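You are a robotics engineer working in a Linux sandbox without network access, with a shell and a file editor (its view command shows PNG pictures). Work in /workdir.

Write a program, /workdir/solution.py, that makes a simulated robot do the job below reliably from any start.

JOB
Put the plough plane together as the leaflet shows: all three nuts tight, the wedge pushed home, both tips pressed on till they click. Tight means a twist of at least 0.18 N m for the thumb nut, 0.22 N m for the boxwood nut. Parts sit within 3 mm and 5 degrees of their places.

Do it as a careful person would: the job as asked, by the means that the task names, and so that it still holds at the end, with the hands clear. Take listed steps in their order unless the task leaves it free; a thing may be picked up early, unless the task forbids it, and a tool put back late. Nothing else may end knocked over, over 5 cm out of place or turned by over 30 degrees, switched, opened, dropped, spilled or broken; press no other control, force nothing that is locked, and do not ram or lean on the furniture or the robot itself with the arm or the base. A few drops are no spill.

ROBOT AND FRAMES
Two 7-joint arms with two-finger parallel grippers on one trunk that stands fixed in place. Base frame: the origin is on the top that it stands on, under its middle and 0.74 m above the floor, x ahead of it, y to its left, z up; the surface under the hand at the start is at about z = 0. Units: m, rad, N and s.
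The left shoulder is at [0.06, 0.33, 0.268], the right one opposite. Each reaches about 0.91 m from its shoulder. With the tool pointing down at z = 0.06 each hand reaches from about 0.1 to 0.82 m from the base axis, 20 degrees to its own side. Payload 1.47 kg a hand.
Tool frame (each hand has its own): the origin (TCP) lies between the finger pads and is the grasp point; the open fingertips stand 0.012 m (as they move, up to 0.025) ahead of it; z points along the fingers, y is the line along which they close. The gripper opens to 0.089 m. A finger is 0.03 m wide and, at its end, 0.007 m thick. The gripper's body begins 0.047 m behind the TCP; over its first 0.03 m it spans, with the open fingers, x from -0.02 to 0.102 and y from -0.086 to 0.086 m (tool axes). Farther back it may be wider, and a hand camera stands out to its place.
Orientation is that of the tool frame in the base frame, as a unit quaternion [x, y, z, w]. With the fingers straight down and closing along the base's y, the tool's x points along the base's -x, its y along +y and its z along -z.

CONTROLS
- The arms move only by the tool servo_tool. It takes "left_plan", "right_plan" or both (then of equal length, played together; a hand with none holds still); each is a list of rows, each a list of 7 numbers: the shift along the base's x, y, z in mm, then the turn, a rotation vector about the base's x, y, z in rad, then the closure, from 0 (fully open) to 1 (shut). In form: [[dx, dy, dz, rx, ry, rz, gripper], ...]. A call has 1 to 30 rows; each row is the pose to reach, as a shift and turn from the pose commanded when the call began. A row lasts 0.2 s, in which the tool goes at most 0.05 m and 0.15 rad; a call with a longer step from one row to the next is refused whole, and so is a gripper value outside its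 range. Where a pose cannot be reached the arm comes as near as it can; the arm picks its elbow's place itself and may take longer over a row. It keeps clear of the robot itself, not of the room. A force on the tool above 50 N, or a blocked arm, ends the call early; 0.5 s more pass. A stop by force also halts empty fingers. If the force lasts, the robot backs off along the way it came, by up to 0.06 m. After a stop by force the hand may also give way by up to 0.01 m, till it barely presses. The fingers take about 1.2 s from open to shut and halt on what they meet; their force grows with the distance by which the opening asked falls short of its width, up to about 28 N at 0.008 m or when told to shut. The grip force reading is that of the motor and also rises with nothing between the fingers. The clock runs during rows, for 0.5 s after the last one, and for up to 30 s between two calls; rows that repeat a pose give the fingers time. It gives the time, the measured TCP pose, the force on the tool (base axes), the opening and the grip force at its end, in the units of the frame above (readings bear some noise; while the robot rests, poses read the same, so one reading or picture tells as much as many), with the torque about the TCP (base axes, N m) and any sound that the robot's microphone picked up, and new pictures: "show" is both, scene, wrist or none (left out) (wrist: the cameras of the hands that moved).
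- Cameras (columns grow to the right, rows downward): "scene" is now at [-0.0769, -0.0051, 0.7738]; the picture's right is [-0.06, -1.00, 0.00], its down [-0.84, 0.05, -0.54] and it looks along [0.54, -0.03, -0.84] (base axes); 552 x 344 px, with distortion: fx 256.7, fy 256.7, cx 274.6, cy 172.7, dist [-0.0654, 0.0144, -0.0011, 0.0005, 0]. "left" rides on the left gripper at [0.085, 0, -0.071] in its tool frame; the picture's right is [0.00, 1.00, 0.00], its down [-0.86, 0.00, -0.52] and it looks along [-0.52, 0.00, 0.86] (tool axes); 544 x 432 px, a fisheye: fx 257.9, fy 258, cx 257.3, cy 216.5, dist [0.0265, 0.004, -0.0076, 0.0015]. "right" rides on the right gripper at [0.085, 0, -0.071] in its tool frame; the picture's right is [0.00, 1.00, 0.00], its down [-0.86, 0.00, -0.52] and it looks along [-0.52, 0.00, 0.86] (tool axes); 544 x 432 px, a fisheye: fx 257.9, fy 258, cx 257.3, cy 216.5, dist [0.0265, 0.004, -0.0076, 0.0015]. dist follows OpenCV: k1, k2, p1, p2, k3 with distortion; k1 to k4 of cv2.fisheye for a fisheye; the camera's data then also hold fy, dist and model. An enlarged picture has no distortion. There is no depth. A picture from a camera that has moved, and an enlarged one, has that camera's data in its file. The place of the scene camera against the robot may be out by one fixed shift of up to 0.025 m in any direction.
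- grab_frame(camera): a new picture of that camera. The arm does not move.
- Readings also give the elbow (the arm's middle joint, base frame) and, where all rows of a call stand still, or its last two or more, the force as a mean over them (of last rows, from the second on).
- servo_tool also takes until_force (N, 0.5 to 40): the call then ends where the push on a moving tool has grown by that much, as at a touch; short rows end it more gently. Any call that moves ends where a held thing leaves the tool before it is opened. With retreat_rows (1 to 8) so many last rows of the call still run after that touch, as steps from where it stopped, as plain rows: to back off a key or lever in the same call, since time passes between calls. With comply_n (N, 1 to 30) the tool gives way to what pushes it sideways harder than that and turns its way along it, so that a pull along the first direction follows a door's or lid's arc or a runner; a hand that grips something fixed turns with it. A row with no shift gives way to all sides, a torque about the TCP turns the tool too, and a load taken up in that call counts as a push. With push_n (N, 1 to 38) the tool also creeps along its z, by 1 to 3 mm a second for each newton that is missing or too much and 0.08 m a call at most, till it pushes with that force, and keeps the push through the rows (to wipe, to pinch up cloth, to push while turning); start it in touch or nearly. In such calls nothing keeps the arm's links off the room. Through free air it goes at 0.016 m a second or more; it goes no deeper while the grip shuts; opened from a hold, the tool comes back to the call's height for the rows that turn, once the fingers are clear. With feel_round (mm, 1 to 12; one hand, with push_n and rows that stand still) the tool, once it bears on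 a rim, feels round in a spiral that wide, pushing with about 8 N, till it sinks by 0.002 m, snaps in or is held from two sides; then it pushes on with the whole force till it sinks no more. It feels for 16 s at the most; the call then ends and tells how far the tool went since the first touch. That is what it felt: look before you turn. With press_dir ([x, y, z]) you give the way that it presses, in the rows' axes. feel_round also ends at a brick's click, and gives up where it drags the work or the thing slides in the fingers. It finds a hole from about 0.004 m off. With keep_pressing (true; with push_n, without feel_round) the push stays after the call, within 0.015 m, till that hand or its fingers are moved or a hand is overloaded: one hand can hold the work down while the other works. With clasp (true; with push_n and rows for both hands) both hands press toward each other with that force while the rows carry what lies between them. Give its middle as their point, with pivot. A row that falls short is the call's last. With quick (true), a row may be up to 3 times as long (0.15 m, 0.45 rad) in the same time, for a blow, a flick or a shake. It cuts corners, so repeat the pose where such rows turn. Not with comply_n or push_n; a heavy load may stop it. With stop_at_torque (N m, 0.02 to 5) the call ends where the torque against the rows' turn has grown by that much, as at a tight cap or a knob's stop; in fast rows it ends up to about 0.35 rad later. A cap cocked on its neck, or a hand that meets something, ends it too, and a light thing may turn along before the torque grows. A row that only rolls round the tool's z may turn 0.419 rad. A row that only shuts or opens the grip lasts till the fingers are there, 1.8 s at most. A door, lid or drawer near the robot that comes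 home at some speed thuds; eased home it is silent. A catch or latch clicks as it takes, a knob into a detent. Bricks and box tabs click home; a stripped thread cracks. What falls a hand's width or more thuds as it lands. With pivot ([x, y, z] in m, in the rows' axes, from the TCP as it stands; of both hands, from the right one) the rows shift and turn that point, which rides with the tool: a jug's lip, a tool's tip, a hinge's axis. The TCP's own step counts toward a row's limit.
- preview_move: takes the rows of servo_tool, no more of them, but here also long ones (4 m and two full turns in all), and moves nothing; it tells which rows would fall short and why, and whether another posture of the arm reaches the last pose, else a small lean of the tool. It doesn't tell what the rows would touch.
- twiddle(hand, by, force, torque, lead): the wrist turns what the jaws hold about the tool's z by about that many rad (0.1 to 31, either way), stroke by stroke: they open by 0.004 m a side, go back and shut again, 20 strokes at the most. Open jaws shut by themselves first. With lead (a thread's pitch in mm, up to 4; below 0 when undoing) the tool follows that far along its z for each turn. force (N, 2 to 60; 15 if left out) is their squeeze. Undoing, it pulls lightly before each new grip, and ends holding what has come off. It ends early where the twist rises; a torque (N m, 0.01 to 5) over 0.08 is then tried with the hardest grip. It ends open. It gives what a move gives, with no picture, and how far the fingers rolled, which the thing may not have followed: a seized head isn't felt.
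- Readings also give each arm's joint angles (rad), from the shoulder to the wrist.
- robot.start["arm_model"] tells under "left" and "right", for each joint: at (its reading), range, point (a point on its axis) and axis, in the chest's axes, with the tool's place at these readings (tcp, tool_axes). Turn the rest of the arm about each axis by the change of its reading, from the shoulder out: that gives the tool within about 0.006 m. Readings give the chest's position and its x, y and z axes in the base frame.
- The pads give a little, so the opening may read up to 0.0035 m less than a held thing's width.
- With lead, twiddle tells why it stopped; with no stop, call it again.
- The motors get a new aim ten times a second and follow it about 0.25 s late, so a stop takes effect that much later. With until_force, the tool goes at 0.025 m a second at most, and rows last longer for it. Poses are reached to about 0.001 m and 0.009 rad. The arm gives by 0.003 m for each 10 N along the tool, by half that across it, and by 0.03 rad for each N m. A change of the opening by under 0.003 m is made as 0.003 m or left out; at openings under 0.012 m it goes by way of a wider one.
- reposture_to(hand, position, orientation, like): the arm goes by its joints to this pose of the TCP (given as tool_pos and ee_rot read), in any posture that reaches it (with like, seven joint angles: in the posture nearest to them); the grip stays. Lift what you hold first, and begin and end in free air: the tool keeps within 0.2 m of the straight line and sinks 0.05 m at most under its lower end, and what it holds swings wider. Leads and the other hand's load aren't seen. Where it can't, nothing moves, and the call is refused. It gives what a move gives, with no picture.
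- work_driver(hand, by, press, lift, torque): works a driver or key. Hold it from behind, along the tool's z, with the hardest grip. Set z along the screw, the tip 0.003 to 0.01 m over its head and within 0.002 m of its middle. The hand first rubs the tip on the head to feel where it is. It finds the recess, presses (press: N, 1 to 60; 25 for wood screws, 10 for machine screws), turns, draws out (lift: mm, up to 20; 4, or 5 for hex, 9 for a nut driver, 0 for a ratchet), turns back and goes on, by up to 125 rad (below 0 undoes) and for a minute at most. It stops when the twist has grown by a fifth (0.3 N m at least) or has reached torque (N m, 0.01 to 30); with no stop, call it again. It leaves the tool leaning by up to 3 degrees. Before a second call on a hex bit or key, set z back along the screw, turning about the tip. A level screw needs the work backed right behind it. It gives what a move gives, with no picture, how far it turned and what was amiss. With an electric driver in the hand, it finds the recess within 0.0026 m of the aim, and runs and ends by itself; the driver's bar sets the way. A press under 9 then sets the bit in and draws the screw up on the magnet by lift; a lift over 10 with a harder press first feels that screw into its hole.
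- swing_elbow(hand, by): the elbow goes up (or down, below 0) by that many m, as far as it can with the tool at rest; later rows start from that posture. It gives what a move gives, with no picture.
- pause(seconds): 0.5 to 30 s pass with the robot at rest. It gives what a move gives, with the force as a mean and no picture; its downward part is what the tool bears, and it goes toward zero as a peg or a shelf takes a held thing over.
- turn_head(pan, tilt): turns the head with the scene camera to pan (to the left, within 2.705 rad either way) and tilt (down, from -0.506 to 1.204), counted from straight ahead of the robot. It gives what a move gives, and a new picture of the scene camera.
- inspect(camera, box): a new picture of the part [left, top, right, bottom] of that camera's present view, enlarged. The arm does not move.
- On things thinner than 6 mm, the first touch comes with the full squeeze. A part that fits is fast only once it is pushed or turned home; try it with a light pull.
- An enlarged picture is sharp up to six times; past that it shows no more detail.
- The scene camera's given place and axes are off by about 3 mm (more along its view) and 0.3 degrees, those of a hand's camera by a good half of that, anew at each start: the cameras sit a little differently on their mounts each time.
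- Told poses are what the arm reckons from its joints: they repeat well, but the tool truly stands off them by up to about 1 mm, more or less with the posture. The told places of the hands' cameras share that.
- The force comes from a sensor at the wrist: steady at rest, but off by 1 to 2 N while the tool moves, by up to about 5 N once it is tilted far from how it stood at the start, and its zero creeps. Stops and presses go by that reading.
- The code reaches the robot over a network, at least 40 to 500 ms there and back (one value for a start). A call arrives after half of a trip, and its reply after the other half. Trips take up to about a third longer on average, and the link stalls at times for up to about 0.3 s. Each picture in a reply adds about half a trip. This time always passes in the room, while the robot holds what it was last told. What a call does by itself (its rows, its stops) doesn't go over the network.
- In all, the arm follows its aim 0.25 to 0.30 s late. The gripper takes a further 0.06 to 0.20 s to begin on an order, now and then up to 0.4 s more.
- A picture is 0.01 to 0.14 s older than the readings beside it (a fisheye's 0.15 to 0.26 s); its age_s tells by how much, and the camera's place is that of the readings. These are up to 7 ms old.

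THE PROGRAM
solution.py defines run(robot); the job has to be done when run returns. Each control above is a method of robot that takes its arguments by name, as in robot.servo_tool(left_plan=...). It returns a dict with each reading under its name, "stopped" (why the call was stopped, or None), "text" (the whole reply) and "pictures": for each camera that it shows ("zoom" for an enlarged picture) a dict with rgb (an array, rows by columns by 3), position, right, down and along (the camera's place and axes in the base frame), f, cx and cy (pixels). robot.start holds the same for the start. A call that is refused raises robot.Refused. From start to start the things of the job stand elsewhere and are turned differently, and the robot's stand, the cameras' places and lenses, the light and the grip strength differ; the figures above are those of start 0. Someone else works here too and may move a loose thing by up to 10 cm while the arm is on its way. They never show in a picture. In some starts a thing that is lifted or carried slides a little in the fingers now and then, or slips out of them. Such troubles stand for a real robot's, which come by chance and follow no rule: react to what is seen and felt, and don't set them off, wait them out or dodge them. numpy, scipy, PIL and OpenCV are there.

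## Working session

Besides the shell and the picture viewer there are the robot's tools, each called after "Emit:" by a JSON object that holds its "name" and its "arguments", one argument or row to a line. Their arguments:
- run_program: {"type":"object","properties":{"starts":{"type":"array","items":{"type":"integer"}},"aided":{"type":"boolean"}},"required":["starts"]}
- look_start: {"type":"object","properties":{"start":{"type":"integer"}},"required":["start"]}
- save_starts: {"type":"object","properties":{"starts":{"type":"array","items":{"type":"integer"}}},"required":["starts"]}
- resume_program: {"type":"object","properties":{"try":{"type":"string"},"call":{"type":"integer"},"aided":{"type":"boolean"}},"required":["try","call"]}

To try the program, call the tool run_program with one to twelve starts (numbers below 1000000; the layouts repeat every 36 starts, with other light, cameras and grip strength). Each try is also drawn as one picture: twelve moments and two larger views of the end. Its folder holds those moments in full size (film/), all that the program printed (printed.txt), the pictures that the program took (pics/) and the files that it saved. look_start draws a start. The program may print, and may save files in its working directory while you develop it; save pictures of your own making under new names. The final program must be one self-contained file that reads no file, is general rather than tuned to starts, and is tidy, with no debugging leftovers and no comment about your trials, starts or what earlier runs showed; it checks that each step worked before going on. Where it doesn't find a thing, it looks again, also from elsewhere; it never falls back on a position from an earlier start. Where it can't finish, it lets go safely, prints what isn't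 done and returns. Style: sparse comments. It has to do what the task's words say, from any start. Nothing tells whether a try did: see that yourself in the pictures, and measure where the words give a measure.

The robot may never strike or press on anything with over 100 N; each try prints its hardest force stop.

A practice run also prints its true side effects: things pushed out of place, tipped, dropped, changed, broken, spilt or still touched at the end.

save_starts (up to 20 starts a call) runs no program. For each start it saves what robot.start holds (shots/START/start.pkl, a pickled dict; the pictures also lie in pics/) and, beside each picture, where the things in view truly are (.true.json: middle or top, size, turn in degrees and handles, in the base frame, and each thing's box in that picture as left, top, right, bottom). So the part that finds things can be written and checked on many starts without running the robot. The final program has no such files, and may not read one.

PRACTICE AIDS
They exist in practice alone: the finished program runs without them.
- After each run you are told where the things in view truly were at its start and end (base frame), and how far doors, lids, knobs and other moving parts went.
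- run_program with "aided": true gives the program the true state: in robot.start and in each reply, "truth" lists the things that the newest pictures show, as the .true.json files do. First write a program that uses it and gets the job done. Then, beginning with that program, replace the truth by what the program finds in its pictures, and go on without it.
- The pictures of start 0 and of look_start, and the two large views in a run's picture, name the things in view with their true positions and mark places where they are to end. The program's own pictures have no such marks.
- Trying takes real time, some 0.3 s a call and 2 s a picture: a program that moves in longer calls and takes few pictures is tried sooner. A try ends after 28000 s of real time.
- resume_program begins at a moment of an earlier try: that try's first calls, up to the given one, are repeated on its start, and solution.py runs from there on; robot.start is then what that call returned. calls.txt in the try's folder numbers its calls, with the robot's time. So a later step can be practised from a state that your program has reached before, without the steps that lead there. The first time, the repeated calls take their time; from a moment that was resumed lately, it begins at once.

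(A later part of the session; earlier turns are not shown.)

```bash
cd /workdir && cat dev/h_job.py
```

```text
# ---------------------------------------------------------------- the hands

class Hands:
    """Parks and moves the two arms, one at a time."""

    def __init__(self, robot):
        self.rig = Rig(robot)
        self.room = self.rig.room
        self.hand = None
        self.parked, self.calibrated = set(), set()
        self.grasp = self.carried = None
        self.chance = np.random.default_rng(0)

    @property
    def free_hand(self):
        """The hand that is farther from the wall."""
        return min(HANDS, key=lambda h: self.room.fence.inv()(self.rig.arms[h].shoulder)[1])

    def park(self, h):
        if h in self.parked:
            return
        rig, arm = self.rig, self.rig.arms[h]
        bearings = arm.side * vec(0.6, 0.3, 0, 0.9, -0.25, 1.3, 1.7)
        spots = [Pose(arm.shoulder + reach * level(b) + rise * UP, pointing(b))
                 for reach, rise in ((0.33, 0.17), (0.36, 0.09)) for b in bearings]
        costs = rate(rig, h, spots, OPEN) + 0.08 * np.arange(len(spots))
        self.go(h, [(spots[i], ()) for i in np.argsort(costs) if costs[i] < np.inf])
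        self.parked.add(h)
        rig.resting[h] = rig.body(h)

    def use(self, h):
        self.park(opposite(h))
        if h not in self.calibrated and h in self.parked:
            self.calibrate(h)
        self.parked.discard(h)
        self.hand = h

    def calibrate(self, h):
        """Find how the hand's camera truly sits, from where it sees the open fingertips."""
        rig = self.rig
        if rig.width(h) < OPEN - 0.002:
            rig.grip(h, OPEN)
        views = [rig.zoom(h, rig.pose(h)([0, y, 0.003]), 0.06) for y in (-0.047, 0.047)]
        tool = rig.pose(h)
        for view in views:
            view.blockers = []
        seen, support = fit(views, fingertip_shape(0.0888), tool, 0.006, rise=0.002, axes=tool.m @ CAMERA.m)
        log('calib', h, -tool.inv()(seen.p) / MM, support)  #DBG
        if support > 0.75:
            rig.lens_error[h] = -tool.inv()(seen.p)
            self.calibrated.add(h)

    def go(self, h, options):
        """Travel to the first goal to which there is a clear way, and tell which it was."""
        rig, shoulder = self.rig, self.rig.arms[h].shoulder
        bearing = heading(self.room.fence.p - shoulder)
        for via in (None, Pose((shoulder + 0.42 * level(bearing)) * [1, 1, 0] + 0.22 * UP, pointing(bearing))):
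            if via is not None and options:
                log('via')  #DBG
                dump(self, 'noway', h=h, options=[((g.p, g.m), [(x.p, x.m) for x in then]) for g, then in options])  #DBG
                rig.travel(h, via)
            for i, (goal, then) in enumerate(options[:8]):
                legs = rig.plan(h, goal, then)
                if legs:
                    rig.travel(h, goal, then, legs)
                    return i
        raise Failed(f"the {h} arm has no clear way")

    def look_out(self, point, size=0.42):
        """A picture of a place from well above it, with the hand that gets there best."""
        rig, options = self.rig, {}
        for h in HANDS:
            poses = [Pose(point * [1, 1, 0] + 0.2 * UP - back * level(a), pointing(a, -lean))
                     for back, lean in ((0, 0), (-0.05, 0.1), (0.15, -0.6)) for a in ROUND[::2]]
            costs = rate(rig, h, poses, OPEN) + 0.02 * np.arange(len(poses)) + (h != self.hand) * 0.3 + (h != self.free_hand) * 0.4
            options[costs.min()] = h, [(poses[i], ()) for i in np.argsort(costs) if costs[i] < np.inf]
        h, goals = options[min(options)]
        self.use(h)
        self.go(h, goals)
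        return rig.zoom(h, point, size)


# ---------------------------------------------------------------- looking

NEEDED = {STOCK: 1, COLLAR: 2, NUT: 2, WASHER: 2, STOP: 1, THUMB: 1, WEDGE: 1, TIP: 2}


class Eyes(Hands):
    """Keeps the room's picture up to date."""

    def find_fence(self):
        """Find the fence with the head's camera, and set that camera right by those of the hands."""
        rig, room = self.rig, self.room
        seen = next(filter(None, (self.spot_fence(pan) for pan in (None, 0.0, 0.5, -0.5))), None)
        if seen is None:
            raise Failed("the fence is nowhere to be seen")
        room.fence = flat(seen.p * [1, 1, 0], seen.yaw)
        fits = [fit([rig.zoom(h, room.fence.p, 0.36)], FENCE, room.fence, 0.03, 0.02) for h in HANDS]
        log('fence', seen.p, [(x.p, round(s, 2)) for x, s in fits])  #DBG
        places = [pose.p for pose, support in fits if support > 0.55]
        if not places:
            pose, support = fit([self.look_out(room.fence.p)], FENCE, room.fence, 0.03, 0.02)
            places = [pose.p if support > 0.4 else room.fence.p]
        room.fence = flat(np.mean(places, 0), seen.yaw)
        rig.lens_error["scene"] = room.fence.p - seen.p

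    def spot_fence(self, pan):
        rig = self.rig
        if pan is not None:
            rig.turn_head(pan, 1.0)
        chart = Chart([rig.lens["scene"]], vec(0.45, 0, 0), 0.6, 0.004)
        for pose in chart.scan(FENCE, turns(80), chart.spots(chart.tint["red"], 0.012), 3, 0.04):
            view = rig.zoom("scene", pose.p, 0.3)
            pose = fit([view], FENCE, pose, 0.012, 0.08)[0]
            pose, support = fit([view], FENCE, pose, 0.004, 0.01, rise=0.015)
            if support > 0.55:
                return pose

    def missing(self):
        counts = {kind: count - sum(p.kind is kind for p in self.room.parts) for kind, count in NEEDED.items()}
        return {kind: count for kind, count in counts.items() if count > 0}

    def survey(self, wide=False):
        """Look the table over with the head's camera, the arms out of the way."""
        rig, room = self.rig, self.room
        for h in (opposite(self.free_hand), self.free_hand):
            self.park(h)
        spots = grid([-.36, -.12, .12, .36], [-.55, -.18, .18, .55] if wide else [-.18, .18], [0])
        spots = flat(room.fence.p, heading(rig.lens["scene"].told.m[:, 2]))(spots)
        views = [rig.zoom("scene", spot, 0.3) for spot in spots if room.far_things(spot + 0.3 * UP) > -0.1]
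        balls = rig.balls()
        if room.leaflet is None:
            chart = Chart([rig.lens["scene"], *views], room.fence([0, 0.25, 0]), 0.75, 0.004, room.shapes(), balls)
            rests = [flat([0, 0, 0], room.fence.yaw + a) for a in np.arange(-0.3, 0.31, 0.02)]
            pose, support = fixture(chart, LEAFLET, rests, room.fence(grid(np.arange(-.3, .3, .008), np.arange(.12, .32, .008), [0])))
            log('leaflet', pose.p, support)  #DBG
            room.leaflet = pose if support > 0.3 else None
        if room.rack is None:
            chart = Chart(views, room.fence.p, 0.5, 0.0025, room.shapes(), balls)
            pose, support = fixture(chart, RACK, turns(80, [0.055, 0, 0]), chart.spots(chart.tint["red"] | chart.tint["yellow"], 0.008))
            log('rack', pose.p, support)  #DBG
            room.rack = pose if support > 0.45 else None
        self.notice(views, room.fence.p, 0.75 if wide else 0.55, balls)

    def notice(self, views, middle, half, balls):
        """Add the missing parts that these pictures show."""
        room = self.room
        for peg in (room.rack * peg for peg in PEGS if room.rack is not None):
            if WASHER in self.missing() and all(norm(p.pose.p - peg.p) > 0.01 for p in room.parts):
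                pose, support = fit([v for v in views if v.inside(v.project(peg.p), 15)][:1], WASHER.shape, peg, 0.005)
                room.parts += [Part(WASHER, pose)] * bool(support > 0.6)
        detect(views, middle, half, self.missing(), room, balls)
        log('noticed', *[f'{p.kind.name} {p.pose.p / MM} {getattr(p, "support", 0):.2f};' for p in room.parts if not p.fitted], 'missing', [k.name for k in self.missing()])  #DBG

    def search(self, near=None, kind=None):
        """Look from one place after another till no part of this kind, or none at all, is missing."""
        rig, room = self.rig, self.room
        away = unit((room.fence.p - rig.lens["scene"].told.p) * [1, 1, 0])
        hidden_places = [room.fence.p + 0.17 * away, vec(0.17, 0, 0)]
        everywhere = room.fence(grid([0, -.28, .28], [.13, -.15], [0]))
        for place in [near] * (near is not None) + ["table", *hidden_places] + ["wide", *everywhere] * (kind is not None):
            if not (kind in self.missing() if kind else self.missing()):
                return
            try:
                if isinstance(place, str):
                    self.survey(place == "wide")
                else:
                    self.notice([self.look_out(place)], place, 0.25, rig.balls([opposite(self.hand)]))
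            except Failed as trouble:
                print(f"Could not look there: {trouble}.")

    def close_look(self, part):
        """Measure a part that lies under the hand, and its neighbours."""
        rig, room, kind, h = self.rig, self.room, part.kind, self.hand
        view = rig.zoom(h, part.middle, max(0.125, 2 * kind.radius + 0.05))
        pose, support = fit([view], kind.shape, part.pose, 0.011, 0 if kind.round else 0.12, others=room.shapes(part))
        if kind is STOP:
            pose, support = self.lie_of(part, view, pose)
        log('look', kind.name, (pose.p - part.pose.p) / MM, np.degrees(wrap(pose.yaw - part.pose.yaw)), support, 'tilt', np.degrees(pose.tilt), truth_note(rig, kind, pose))  #DBG
        overlay(view, 'look', [(kind.shape, pose, room.shapes(part))])  #DBG
        if support < 0.45:
            room.parts.remove(part)
            raise Missing(part, "is not where it was")
        part.pose = pose
        for other in room.parts:
            if other is not part and not other.fitted and other.distance(part.corners).min() < 0.04:
                pose, support = fit([view], other.kind.shape, other.pose, 0.006, 0 if other.kind.round else 0.03, others=room.shapes(other))
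                other.pose = pose if support > 0.55 else other.pose

    def lie_of(self, part, view, pose):
        """The pose of a part that may be propped up on something."""
        kind, others = part.kind, self.room.shapes(part)
        lying = flat(pose.p * [1, 1, 0], pose.yaw)
        best = fit([view], kind.shape, lying, 0.008, 0.1, others=others)
        if best[1] > 0.72:
            return best
        chart = Chart([view], part.middle, 0.1, 0.0012, self.room.shapes(part, RACK, *self.room.parts))
        spots = part.middle * [1, 1, 0] + grid(*[np.arange(-.036, .037, .0024)] * 2, [0])
        for guess in [pose, *chart.scan(kind.shape, propped(kind), spots, 5, 0.004)]:
            for reach in (0.004, 0.002):
                guess, support = fit([view], kind.shape, guess, reach, 0.1, 0.006, 0.2, others)
            best = max(best, (guess, support - 0.06), key=lambda pair: pair[1])
        return best


# ---------------------------------------------------------------- taking and carrying

class Carrier(Eyes):
    def take(self, part, choose):
        """Pick the part up with the best of the grasps that `choose` offers."""
        rig = self.rig
        for attempt in range(4):
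            options = choose()
            if not options:
                raise Failed(f"no hand can get at the {part.kind.name}")
            h, expected = options[0].hand, part.pose
            options = [g for g in options if g.hand == h]
            self.use(h)
            grasp = options[self.go(h, [(backed(part.pose * g.tool), [part.pose * g.tool]) for g in options])]
            if abs(rig.width(h) - grasp.width - SLACK) > 0.002:
                rig.grip(h, grasp.width + SLACK)
            self.close_look(part)
            goal = part.pose * grasp.tool
            off, angle = expected.gap(part.pose)
            if off < 0.012 and angle < 0.12 and rate(rig, h, [goal], grasp.width + SLACK, part)[0] < np.inf:
                break
        reply = rig.follow(h, steps(rig.pose(h), backed(goal, 0.03)) + steps(backed(goal, 0.03), goal, 0.006), until_force=6)
        if reply["stopped"]:
            raise Failed(f"the fingers met something beside the {part.kind.name}")
        rig.grip(h, 0)
        if not 0.75 * grasp.width - 0.002 < rig.width(h) < grasp.width + 0.003:
            raise Failed(f"the fingers did not catch the {part.kind.name}")
        self.carried, self.grasp, part.held = part, grasp, True
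        balls = part.kind.balls()
        rig.load[h] = np.c_[grasp.tool.inv()(balls[:, :3]), balls[:, 3]]
        rig.least_width[h] = 0.75 * grasp.width - 0.002

    def let_go(self, slack=SLACK):
        rig, h, part = self.rig, self.hand, self.carried
        part.pose, part.held = rig.pose(h) * self.grasp.tool.inv(), False
        rig.load[h], rig.least_width[h], self.carried = np.zeros((0, 4)), -1.0, None
        rig.grip(h, self.grasp.width + slack)
        return part

    def put_down(self, worth):
        """Set the part down on a free spot; `worth` tells what it would cost to take it up from there."""
        rig, room, h, grasp, kind = self.rig, self.room, self.hand, self.grasp, self.carried.kind
        origin = rig.pose(h) * grasp.tool.inv()
        spots = room.fence(grid(np.arange(-.36, .37, .03), np.arange(-.24, .2, .03), [0]))
        spots = spots[np.argsort(0.5 * norm(spots - origin.p) + np.abs(norm(spots - rig.arms[self.free_hand].shoulder) - 0.56))]
        found, outline = [], kind.corners[::len(kind.corners) // 40 + 1]
        for spot in spots:
            places = [flat(spot, origin.yaw + turn) for turn in (0, .5, -.5, 1, -1, 1.5, -1.5, 2.2, -2.2)]
            points = np.array([x(outline) for x in places])
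            free = (room.near_things(points, table=False).min(1) > 0.028) & (room.far_things(points).min(1) > 0.05)
            places = [x for x, ok in zip(places, free) if ok]
            if not places or any(norm(spot - x.p) < 0.05 for _, x in found):
                continue
            costs = rate(rig, h, [x * grasp.tool for x in places], grasp.width + SLACK) + 0.03 * np.arange(len(places))
            found += [(0.4 * costs[i] + worth(Part(kind, places[i])), places[i]) for i in np.argsort(costs)[:2] if costs[i] < np.inf]
            if len(found) > 15 or any(cost < 0.8 for cost, _ in found):
                break
        places = [x for _, x in sorted(found, key=lambda pair: pair[0])]
        while places:
            place = places.pop(self.go(h, [((x * grasp.tool).shifted(0.025 * UP), [x * grasp.tool]) for x in places]))
            goal = place * grasp.tool
            rig.move(h, goal.shifted(-0.001 * UP), 0.004, until_force=4)
            if (rig.pose(h).p - goal.p)[2] < 0.005:
                self.let_go().pose = place
                rig.move(h, backed(goal))
                return
        raise Failed(f"there is no free spot for the {kind.name}")


# ---------------------------------------------------------------- the job

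class Seat:
    """Where a part belongs in the fence's frame, from where it gets there, and how it is begun and finished."""

    def __init__(self, kind, place, depth, begin, finish, yaw=0.0, way=UP):
< truncated lines 283-419 >
...or a in np.linspace(0, sweep, 4)])
                             for _, x, sweep in options])
        seat.sweep = options[choice][2]
        part.pose = rig.pose(h) * self.grasp.tool.inv()
        if seat is self.seats[0]:
            pose, support = fit([rig.zoom(h, room.fence.p, 0.3)], FENCE, room.fence, 0.008, 0.02, others=room.shapes(FENCE))
            log('fence', (pose.p - room.fence.p) / MM, np.degrees(wrap(pose.yaw - room.fence.yaw)), support)  #DBG
            room.fence = pose if support > 0.5 else room.fence
        seat.place = (self.stock.part.pose * self.stock.pose.inv() if seat.on_stock else room.fence) * seat.pose
        entry = seat.place.p + way * seat.depth
        view = rig.zoom(h, (entry + part.middle) / 2, min(0.24, 2 * part.kind.radius + 0.055))
        self.measure_hold(view)
        self.locate(seat, view)
        overlay(view, 'bring', [(part.kind.shape, part.pose), self.drawn])  #DBG
        return (flat(seat.place.p, part.pose.yaw) if part.kind.round else seat.place) * self.grasp.tool

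    def gap(self, seat):
        """How far the part stands out from its seat, by a picture from where the hand is."""
        rig, kind, part = self.rig, seat.kind, seat.part
        way = self.room.fence.m @ seat.way
        view = rig.zoom(self.hand, seat.place(kind.middle) + way * 0.012, min(0.26, 2 * kind.radius + 0.06))
        self.locate(seat, view)
        across = unit(np.cross(UP, seat.place.p - view.pose.p if way[2] else way))
        best = None, 0.0
        expected = (part.pose.p - seat.place.p) @ way
        for out in sorted(np.arange(0, seat.depth + 0.004, 0.004), key=lambda d: abs(d - expected)):
            best = max(best, fit([view], kind.shape, seat.place.shifted(way * out), 0.003, 0 if kind.round else 0.03,
                                 others=self.room.shapes(part), axes=np.c_[way, across, np.cross(way, across)]), key=lambda pair: pair[1])
            if best[1] > 0.58:
                break
        log('gap', kind.name, best[0] and seat.place.inv()(best[0].p) / MM, best[1], best[0] and truth_note(rig, kind, best[0]), truth_note(rig, STOCK, seat.place * seat.pose.inv() * self.stock.pose) * seat.on_stock)  #DBG
        overlay(view, 'gap', [(kind.shape, best[0] or seat.place, self.room.shapes(part)), self.drawn])  #DBG
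        if best[1] < 0.35:
            self.room.parts.remove(part)
            seat.part = None
            raise Missing(part, "is not on its seat")
        part.pose = best[0]
        return (part.pose.p - seat.place.p) @ way

    # ------------------------------------------------------------ putting it on

    def nudge(self, seat, index, size):
        """One of a round of small offsets across the way in, first along the direction that the camera judges worst."""
        way = self.room.fence.m @ seat.way
        first = level(heading(self.rig.pose(self.hand).m[:, 0])) if way[2] else UP
        return size * NUDGES[index % len(NUDGES)] @ [-first, np.cross(way, first)]

    def feel_in(self, seat, goal, inside, force, size):
        """Get the part started by light touches; returns the goal as corrected by them."""
        rig, h, way = self.rig, self.hand, self.room.fence.m @ seat.way
        for index in range(len(NUDGES)):
            aim = goal.shifted(self.nudge(seat, index, size))
            rig.move(h, aim.shifted(way * (seat.depth + 0.005)), 0.01)
            rig.move(h, aim.shifted(way * (seat.depth - inside)), 0.003, until_force=force)
            left = (rig.pose(h).p - goal.p) @ way
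            log('feel', index, 'in by', (seat.depth - left) / MM)  #DBG
            if left < seat.depth - inside + 0.0015:
                return aim
            rig.shift(h, way * 0.004)
        raise Failed(f"the {seat.kind.name} does not go in")

    def leave_on(self, seat, slack=SLACK):
        seat.part = self.let_go(slack)
        seat.part.fitted = True

    def slide_on(self, seat):
        rig, h = self.rig, self.hand
        goal = self.feel_in(seat, self.bring(seat), 0.007, 5, 0.0012)
        lifts = np.arange(0, 0.02, 0.0005)
        spare = rig.hand_clearance(h, goal.p + lifts[:, None] * UP, np.tile(goal.m, (len(lifts), 1, 1)), self.grasp.width + SLACK)
        lift = lifts[np.argmax(spare > 0.001)]
        for twist in (0, 0, 0.05, -0.05):
            low = goal.turned(UP * twist * (seat.kind is STOP), seat.place.p).shifted(UP * (lift - 0.002))
            rig.move(h, low, 0.005, until_force=7 if seat.kind is STOP else 18)
            log('lift', lift / MM, 'short by', (rig.reading(h).p - goal.p) / MM)  #DBG
            if (rig.reading(h).p - goal.p)[2] < lift + 0.0015:
                break
        self.leave_on(seat)
        rig.move(h, goal.shifted(UP * (seat.depth + 0.012)))

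    def press(self, seat, out, opening, force):
        """Press the part down with the fingertips, which stand this far apart."""
        rig, h = self.rig, self.hand
        top = seat.place.p + UP * ({STOCK: 0.030, STOP: 0.0057}.get(seat.kind, seat.kind.height) + finger_reach(opening))
        goal = Pose(top + seat.place.m @ [0, -0.002, 0] * (seat.kind is STOCK), pointing(heading(rig.pose(h).m[:, 0])))
        above = goal.shifted(UP * (max(out, seat.depth - seat.kind.height) + 0.014))
        rig.move(h, Pose(rig.pose(h).p + UP * max(0, above.p[2] - rig.pose(h).p[2]), rig.pose(h).m))
        rig.grip(h, opening)
        rig.move(h, above, 0.01)
        reply = rig.move(h, goal.shifted(-UP * 0.001 * force), 0.004, until_force=force)
        log('pressed to', (rig.reading(h).p - goal.p) / MM)  #DBG
        rig.move(h, above.shifted(UP * 0.01))
        return reply

    def tamp(self, seat):
        for force in (15, 25, None):
            out = self.gap(seat)
            if out < 0.002:
                return
            if force:
                self.press(seat, out, 0.013 if seat.kind in (STOCK, STOP) else 0.021, force)
        seat.part.fitted, seat.part = False, None
        raise Failed(f"the {seat.kind.name} does not go down")

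    def start_nut(self, seat):
        rig, h, thread = self.rig, self.hand, THREADS[seat.kind]
        goal = self.feel_in(seat, self.bring(seat), 0.007, 5, 0.0012) if seat.kind is NUT else self.bring(seat)
        if seat.kind is THUMB:
            goal = goal.shifted(self.nudge(seat, seat.tries, 0.0009))
            rig.move(h, goal.shifted(UP * (seat.depth + 0.004)), 0.01)
        idle = rig.force(h)[2]
        rig.move(h, goal, 0.0025, until_force=5)
        axis = goal(self.grasp.tool.inv().p)
        touch = goal.shifted(UP * ((rig.pose(h).p - goal.p)[2] - 0.001))
        log('touch at', (rig.pose(h).p - goal.p) / MM)  #DBG
        rig.row(h, touch, self.grasp.width - 0.004)
        rig.follow(h, [touch.turned(-UP * a, axis).shifted(-UP * thread.pitch * a / 2 / np.pi)
                       for a in np.linspace(0, seat.sweep, int(seat.sweep / 0.14) + 2)], stop_at_torque=1.5 * thread.snug)
        rig.shift(h, UP * 0.0055, rest=3)
        log('pull', rig.force(h)[2] - idle)  #DBG
        if rig.force(h)[2] - idle > -1.8:
            rig.grip(h, 0)
            raise Failed(f"the {seat.kind.name} has not taken the thread")
        seat.hub = heading(goal.m[:, 0])
        rig.shift(h, -UP * 0.004)
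        self.leave_on(seat, 0.0065)
        seat.part.pose = seat.place.shifted(UP * (thread.run - thread.pitch * seat.sweep / 2 / np.pi))

    def roll(self, angle, width, sink=0.0, lift=0.0, end=None, **options):
        """Set the fingers to this width, then roll the upright tool."""
        rig, h = self.rig, self.hand
        rows, n = [rig.row(h, rig.pose(h), width)], int(abs(angle) / 0.41) + 1
        rows += [[0, 0, (lift - sink * i / n) / MM, 0, 0, angle * i / n, rig.closure[h]] for i in range(0 if lift else 1, n + 1)]
        if end is not None:
            rows.append([*map(float, (end - rig.pose(h).p) / MM), 0, 0, angle, rig.closure[h]])
        return rig.servo(h, rows, **options)

    def tighten(self, seat):
        rig, h, kind, thread = self.rig, self.hand, seat.kind, THREADS[seat.kind]
        _, _, width, low = kind.grips[0]
        hub = seat.place.p + UP * (low + finger_reach(width))
        out, sink = (seat.part.pose.p - seat.place.p)[2], thread.pitch * seat.sweep / 2 / np.pi

        def regrip(behind=0.0):
            turned = (seat.hub - heading(rig.pose(h).m[:, 0]) + 0.3) % (2 * np.pi) - 0.3
            self.roll(float(turned - behind), width + 0.0065, lift=0.008 * (kind is THUMB), end=hub + UP * out)

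        if rig.pose(h).tilt > 0.012 or norm((rig.pose(h).p - hub)[:2]) > 0.002:
            rig.move(h, Pose(hub + UP * max(out, rig.pose(h).p[2] - hub[2]), pointing(heading(rig.pose(h).m[:, 0]))))
        for stroke in range(int(1.4 * thread.run / sink) + 2):
            regrip()
            reply = self.roll(-float(seat.sweep), width - 0.004, min(sink, out + 0.0005), stop_at_torque=thread.snug)
            out = max(0.0, out - sink)
            if reply["stopped"]:
                break
        last = seat.sweep / 2 - 0.5
        regrip(last if kind is NUT else last + wrap(2 * (seat.hub - last - self.room.fence.yaw - QUARTER - 0.25)) / 2)
        for attempt in range(4):
            reply = rig.call("twiddle", hand=h, by=3, lead=thread.pitch / MM, torque=thread.tight)
            rig.aim[h] = rig.reading(h)
            tight = "rose to the torque" in str(reply["stopped"])
            if tight:
                break
        rig.row(h, rig.pose(h), max(rig.width(h), width + 0.0065))
        rig.shift(h, UP * 0.04)
        seat.part.pose = seat.place
        if self.gap(seat) > 0.0025 or not tight:
            raise Failed(f"the {kind.name} is not tight on its seat")

    def enter_wedge(self, seat):
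        rig, h, way = self.rig, self.hand, self.room.fence.m @ seat.way
        goal = self.feel_in(seat, self.bring(seat), 0.010, 3, 0.0008)
        rig.move(h, goal.shifted(way * 0.014), 0.005, until_force=6)
        if (rig.pose(h).p - goal.p) @ way > 0.022:
            raise Failed("the wedge sticks")
        self.leave_on(seat, 0.006)
        rig.shift(h, UP * 0.022)

    def drive_wedge(self, seat):
        """Push the wedge's head with the side of the shut fingers till its taper binds."""
        rig, h, way = self.rig, self.hand, self.room.fence.m @ seat.way
        facing = min((heading(way), heading(-way)), key=lambda a: abs(wrap(a - heading(rig.pose(h).m[:, 0]))))
        for force in (7, 9, 13, 18):
            out = self.gap(seat) if force > 7 else (seat.part.pose.p - seat.place.p) @ way
            if out < -0.0005:
                break
            home = Pose(seat.place([0.062, 0, -0.004]) + UP * finger_reach(0), pointing(facing))
            behind = home.shifted(way * (out + 0.008))
            if rig.width(h) > 0.003:
                rig.move(h, behind.shifted(UP * 0.024))
                rig.grip(h, 0)
            rig.move(h, behind, 0.01)
            rig.move(h, home.shifted(-way * 0.02), 0.004, until_force=force)
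            log('pushed to', (rig.reading(h).p - home.p) @ way / MM)  #DBG
            rig.move(h, home.shifted(way * 0.02), 0.01)
        rig.shift(h, UP * 0.03)
        if out > 0.002:
            raise Failed("the wedge does not go home")

    def set_tip(self, seat):
        rig, h = self.rig, self.hand
        goal = self.bring(seat).shifted(self.nudge(seat, seat.tries, 0.0009))
        rig.move(h, goal.shifted(UP * (seat.depth + 0.004)), 0.01)
        rig.move(h, goal.shifted(-UP * 0.012), 0.003, until_force=13)
        log('tip at', (rig.reading(h).p - goal.p) / MM)  #DBG
        self.leave_on(seat)
        rig.shift(h, UP * 0.035)

    def press_tip(self, seat):
        for force in (32, 36, 40):
            reply = self.press(seat, self.gap(seat), 0, force)
            if "heard" in reply["text"]:
                break
        if self.gap(seat) > 0.002:
            raise Failed("the tip does not go on")

    # ------------------------------------------------------------ the whole

    def recover(self, seat, trouble):
        """Get the hand clear after a mishap, and find out where things are."""
        rig, h = self.rig, self.hand
        lost = trouble.part if isinstance(trouble, Missing) else None
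        if self.carried and rig.width(h) < rig.least_width[h]:
            lost = self.let_go()
            self.room.parts.remove(lost)
        elif self.carried:
            rig.row(h, rig.pose(h), 0)
            way = self.room.fence.m @ seat.way
            if seat.place is not None and norm(np.cross(rig.pose(h)(self.grasp.tool.inv().p) - seat.place.p, way)) < 0.01:
                rig.shift(h, way * max(0, seat.depth + 0.01 - (rig.pose(h)(self.grasp.tool.inv().p) - seat.place.p) @ way), step=0.01)
            if seat.tries % 3 == 0 or "shifted" in str(trouble):
                self.shelve(self.carried.kind)
        elif h and h not in self.parked and not lost and seat.part is None:
            rig.grip(h, max(rig.width(h), 0.02) + 0.006)
            rig.move(h, backed(rig.pose(h)))
        if lost:
            self.search(lost.middle * [1, 1, 0], lost.kind)

    def fill(self, seat):
        trouble = None
        for attempt in range(14):
            try:
                if trouble:
                    self.recover(seat, trouble)
                trouble = None
                if seat.part is None and not self.carried:
                    self.pick(seat)
                if self.carried and self.carried.kind is not seat.kind:
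                    self.shelve(self.carried.kind)
                if self.carried:
                    seat.begin(seat)
                if seat.part:
                    return seat.finish(seat)
            except Hopeless:
                raise
            except Failed as failure:
                print(f"With the {seat.kind.name}: {failure}.")
                log('FAILED', failure, where())  #DBG
                trouble, seat.tries = failure, seat.tries + (not isinstance(failure, Missing))
        raise Hopeless(f"the {seat.kind.name} could not be fitted")

    def withdraw(self):
        """Let go of everything and move both hands clear."""
        for step in (lambda: self.carried and self.shelve(self.carried.kind), *(lambda h=h: self.park(h) for h in HANDS)):
            try:
                step()
            except Failed as trouble:
                print(f"While moving clear: {trouble}.")

    def run(self):
        done = 0
        try:
            self.find_fence()
            self.search()
            for seat in self.seats:
                if checkpoint(self, self.seats.index(seat)):  #DBG
                    continue  #DBG
                self.fill(seat)
                done += 1
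        except Failed as trouble:
            print(f"Stopped: {trouble}. Not done: {', '.join(seat.kind.name for seat in self.seats[done:])}.")
        if self.room.fence is not None:
            self.withdraw()
        if done == len(self.seats):
            print("The plough plane is assembled.")


def run(robot):
    Job(robot).run()
```

```bash
cd /workdir && sed -n 278,425p dev/h_job.py
```

```text
class Seat:
    """Where a part belongs in the fence's frame, from where it gets there, and how it is begun and finished."""

    def __init__(self, kind, place, depth, begin, finish, yaw=0.0, way=UP):
        self.kind, self.pose, self.depth, self.way = kind, flat(place, yaw), depth, way
        self.begin, self.finish = begin, finish
        self.on_stock = kind in (STOP, THUMB, WEDGE)
        self.part = self.place = self.sweep = None
        self.tries = 0


class Thread:
    def __init__(self, run, pitch, snug, tight):
        self.run, self.pitch, self.snug, self.tight = run, pitch, snug, tight


THREADS = {THUMB: Thread(0.0062, 0.001, 0.08, 0.25), NUT: Thread(0.0102, 0.0018, 0.1, 0.3)}
SWEEPS = np.radians([300, 240, 210, 180, 120])
NUDGES = vec([0, 0], [1, 0], [-1, 0], [0, 1], [0, -1], [2, 0], [-2, 0], [3, 0], [-3, 0])
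WEDGE_YAW = np.radians(-49.6)


class Job(Carrier):
    def __init__(self, robot):
        super().__init__(robot)
        slide, screw = (self.slide_on, self.tamp), (self.start_nut, self.tighten)

        def on_arms(kind, z, steps):
            return [Seat(kind, [x, 0, z], ARM_TOP - z, *steps) for x in (-ARM_X, ARM_X)]

        self.stock = Seat(STOCK, [0, -0.002, STOCK_SEAT], ARM_TOP - STOCK_SEAT, *slide)
        self.seats = [*on_arms(COLLAR, COLLAR_SEAT, slide), self.stock,
                      Seat(STOP, [0, -0.004, STOCK_TOP - 0.003], 0.013, *slide),
                      Seat(THUMB, [0, -0.004, STOCK_TOP + 0.0027], 0.0073, *screw),
                      *on_arms(WASHER, STOCK_TOP, slide), *on_arms(NUT, STOCK_TOP + 0.004, screw),
                      Seat(WEDGE, [0.0259, -0.0221, STOCK_SEAT + 0.0095], 0.057, self.enter_wedge, self.drive_wedge, WEDGE_YAW, level(WEDGE_YAW)),
                      *on_arms(TIP, TIP_SEAT, (self.set_tip, self.press_tip))]

    # ------------------------------------------------------------ choosing

    def seatings(self, grasp, seat):
        """The tool's poses with the part on its seat, best first: each with its cost and the turn that a nut gets from there."""
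        fence, h = self.room.fence, grasp.hand
        poses = [fence * seat.pose * flat([0, 0, 0], yaw) * grasp.tool for yaw in (ROUND if seat.kind.round else [0])]
        costs = rate(self.rig, h, [x.shifted(fence.m @ seat.way * 0.014) for x in poses], grasp.width + SLACK)
        out = [(cost, x, 0.0) for cost, x in zip(costs, poses)]
        if seat.kind in THREADS:
            bearing = heading(poses[0].p - self.rig.arms[h].shoulder)
            out = []
            for (i, x), sweep in ((a, b) for a in enumerate(poses) for b in SWEEPS):
                ends = heading(x.m[:, 0]) - vec(0, sweep)
                clear_of_shoe = seat.kind is not THUMB or np.abs(np.cos(ends - fence.yaw)).max() < 0.53
                if clear_of_shoe and abs(wrap(ends.mean() - bearing)) + sweep / 2 < 2.9:
                    out.append((costs[i - int(sweep / 2 / ROUND[1])] + 0.1 * (SWEEPS[0] - sweep), x, sweep))
        return sorted((option for option in out if option[0] < np.inf), key=lambda option: option[0])

    def direct_grasps(self, part, seat):
        """Grasps from which the part can go straight to its seat, with their costs."""
        stances = STANCES[:1] if seat.kind in THREADS else [s for s in STANCES if abs(s[0]) <= 0.3]
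        out, known = [], {}
        for cost, g in grasps(self.rig, part, part.kind.grips, stances)[:40]:
            key = g.hand, id(g.grip), g.lean, g.askew
            if key not in known:
                known[key] = min([option[0] for option in self.seatings(g, seat)], default=np.inf)
            out.append((cost + known[key] + 0.15 * (g.hand != self.hand), g))
        return [pair for pair in sorted(out, key=lambda pair: pair[0]) if pair[0] < 2.5]

    def shuffled(self, options, seat):
        """The grasps in the order of their costs, less strictly so after each failure."""
        return [g for _, g in sorted(options, key=lambda pair: pair[0] + 0.3 * seat.tries * self.chance.random())]

    def shelve(self, kind):
        """Put the carried part where it can well be taken for its seat."""
        seat = next(s for s in self.seats if s.kind is kind and s.part is None)
        self.put_down(lambda part: min([cost for cost, _ in self.direct_grasps(part, seat)], default=9))

    def fetch(self, part, seat):
        """Move a part that lies awkwardly, or in the way, to a better spot."""
        kind = part.kind
        self.take(part, lambda: self.shuffled(grasps(self.rig, part, kind.grips + kind.rough, STANCES), seat))
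        self.shelve(kind)

    def pick(self, seat):
        """Get a part for this seat into a hand, or at least nearer to that."""
        room, kind = self.room, seat.kind
        if not any(p.kind is kind and not p.fitted for p in room.parts):
            self.search(kind=kind)
        loose = [p for p in room.parts if not p.fitted]
        part = min((p for p in loose if p.kind is kind), key=lambda p: norm(p.pose.p - room.fence.p), default=None)
        if part is None:
            raise Hopeless(f"no {kind.name} is to be seen")
        others = sorted((p for p in loose if p is not part), key=lambda p: p.distance(part.corners).min())
        direct = self.direct_grasps(part, seat)
        log('== pick', kind.name, part.pose.p, [(round(c, 2), g.hand, g.lean) for c, g in direct[:2]])  #DBG
        if others and others[0].kind is STOP and others[0].distance(part.corners).min() < 0.005:
            self.fetch(others[0], seat)
        elif direct and part.pose.tilt < 0.06:
            self.take(part, lambda: self.shuffled(self.direct_grasps(part, seat), seat))
        elif grasps(self.rig, part, kind.grips + kind.rough, STANCES) or not others:
            self.fetch(part, seat)
        else:
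            self.fetch(others[0], seat)

    # ------------------------------------------------------------ measuring at the seat

    def locate(self, seat, view):
        """Update where the seat is, from the edges of what the part goes on."""
        room = self.room
        if seat.on_stock:
            shape, base, others = STOCK.shape, self.stock.pose, room.shapes(self.stock.part)
        elif seat.kind is STOCK:
            shape, base, others = FENCE, Pose(), room.shapes(FENCE)
        else:
            shape, base, others = POST_SHAPE, Pose(seat.pose.p * [1, 1, 0]), room.shapes(FENCE)
        guess = seat.place * seat.pose.inv() * base
        pose, support = fit([view], shape, guess, 0.0035, 0 if shape is POST_SHAPE else 0.012, others=others)
        log('target', (pose.p - guess.p) / MM, np.degrees(wrap(pose.yaw - guess.yaw)), support)  #DBG
        self.drawn = shape, pose, others  #DBG
        if support > 0.35:
            seat.place = pose * base.inv() * seat.pose

    def measure_hold(self, view):
        """Update how the part sits in the fingers."""
        part, tool = self.carried, self.rig.pose(self.hand)
        kind, spin = part.kind, 0 if part.kind.round else 0.05
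        pose, support = fit([view], kind.shape, tool * self.grasp.tool.inv(), 0.004, spin, rise=0.0003)
        free, better = fit([view], kind.shape, pose, 0.002, spin / 5, rise=0.003, rock=0.04)
        log('held', tool.m.T @ (pose.p - (tool * self.grasp.tool.inv()).p) / MM, np.degrees(wrap(pose.yaw - part.pose.yaw)), support,  #DBG
            'free', tool.m.T @ (free.p - pose.p) / MM, np.degrees(tool.m.T @ rotvec(free.m @ pose.m.T)), better)  #DBG
        if kind is WEDGE or better > support + 0.12:
            pose, support = free, better
        if support < 0.35:
            raise Failed(f"the {kind.name} has shifted in the fingers")
        part.pose, self.grasp.tool = pose, pose.inv() * tool

    def bring(self, seat):
        """Carry the part in front of its seat, and return the tool's pose for the seat as the camera finds it."""
        rig, room, h, part = self.rig, self.room, self.hand, self.carried
        way = room.fence.m @ seat.way
        options = self.seatings(self.grasp, seat)
        choice = self.go(h, [(x.shifted(way * (seat.depth + 0.024)), [x.turned(-UP * a) for a in np.linspace(0, sweep, 4)])
                             for _, x, sweep in options])
        seat.sweep = options[choice][2]
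        part.pose = rig.pose(h) * self.grasp.tool.inv()
        if seat is self.seats[0]:
            pose, support = fit([rig.zoom(h, room.fence.p, 0.3)], FENCE, room.fence, 0.008, 0.02, others=room.shapes(FENCE))
            log('fence', (pose.p - room.fence.p) / MM, np.degrees(wrap(pose.yaw - room.fence.yaw)), support)  #DBG
```

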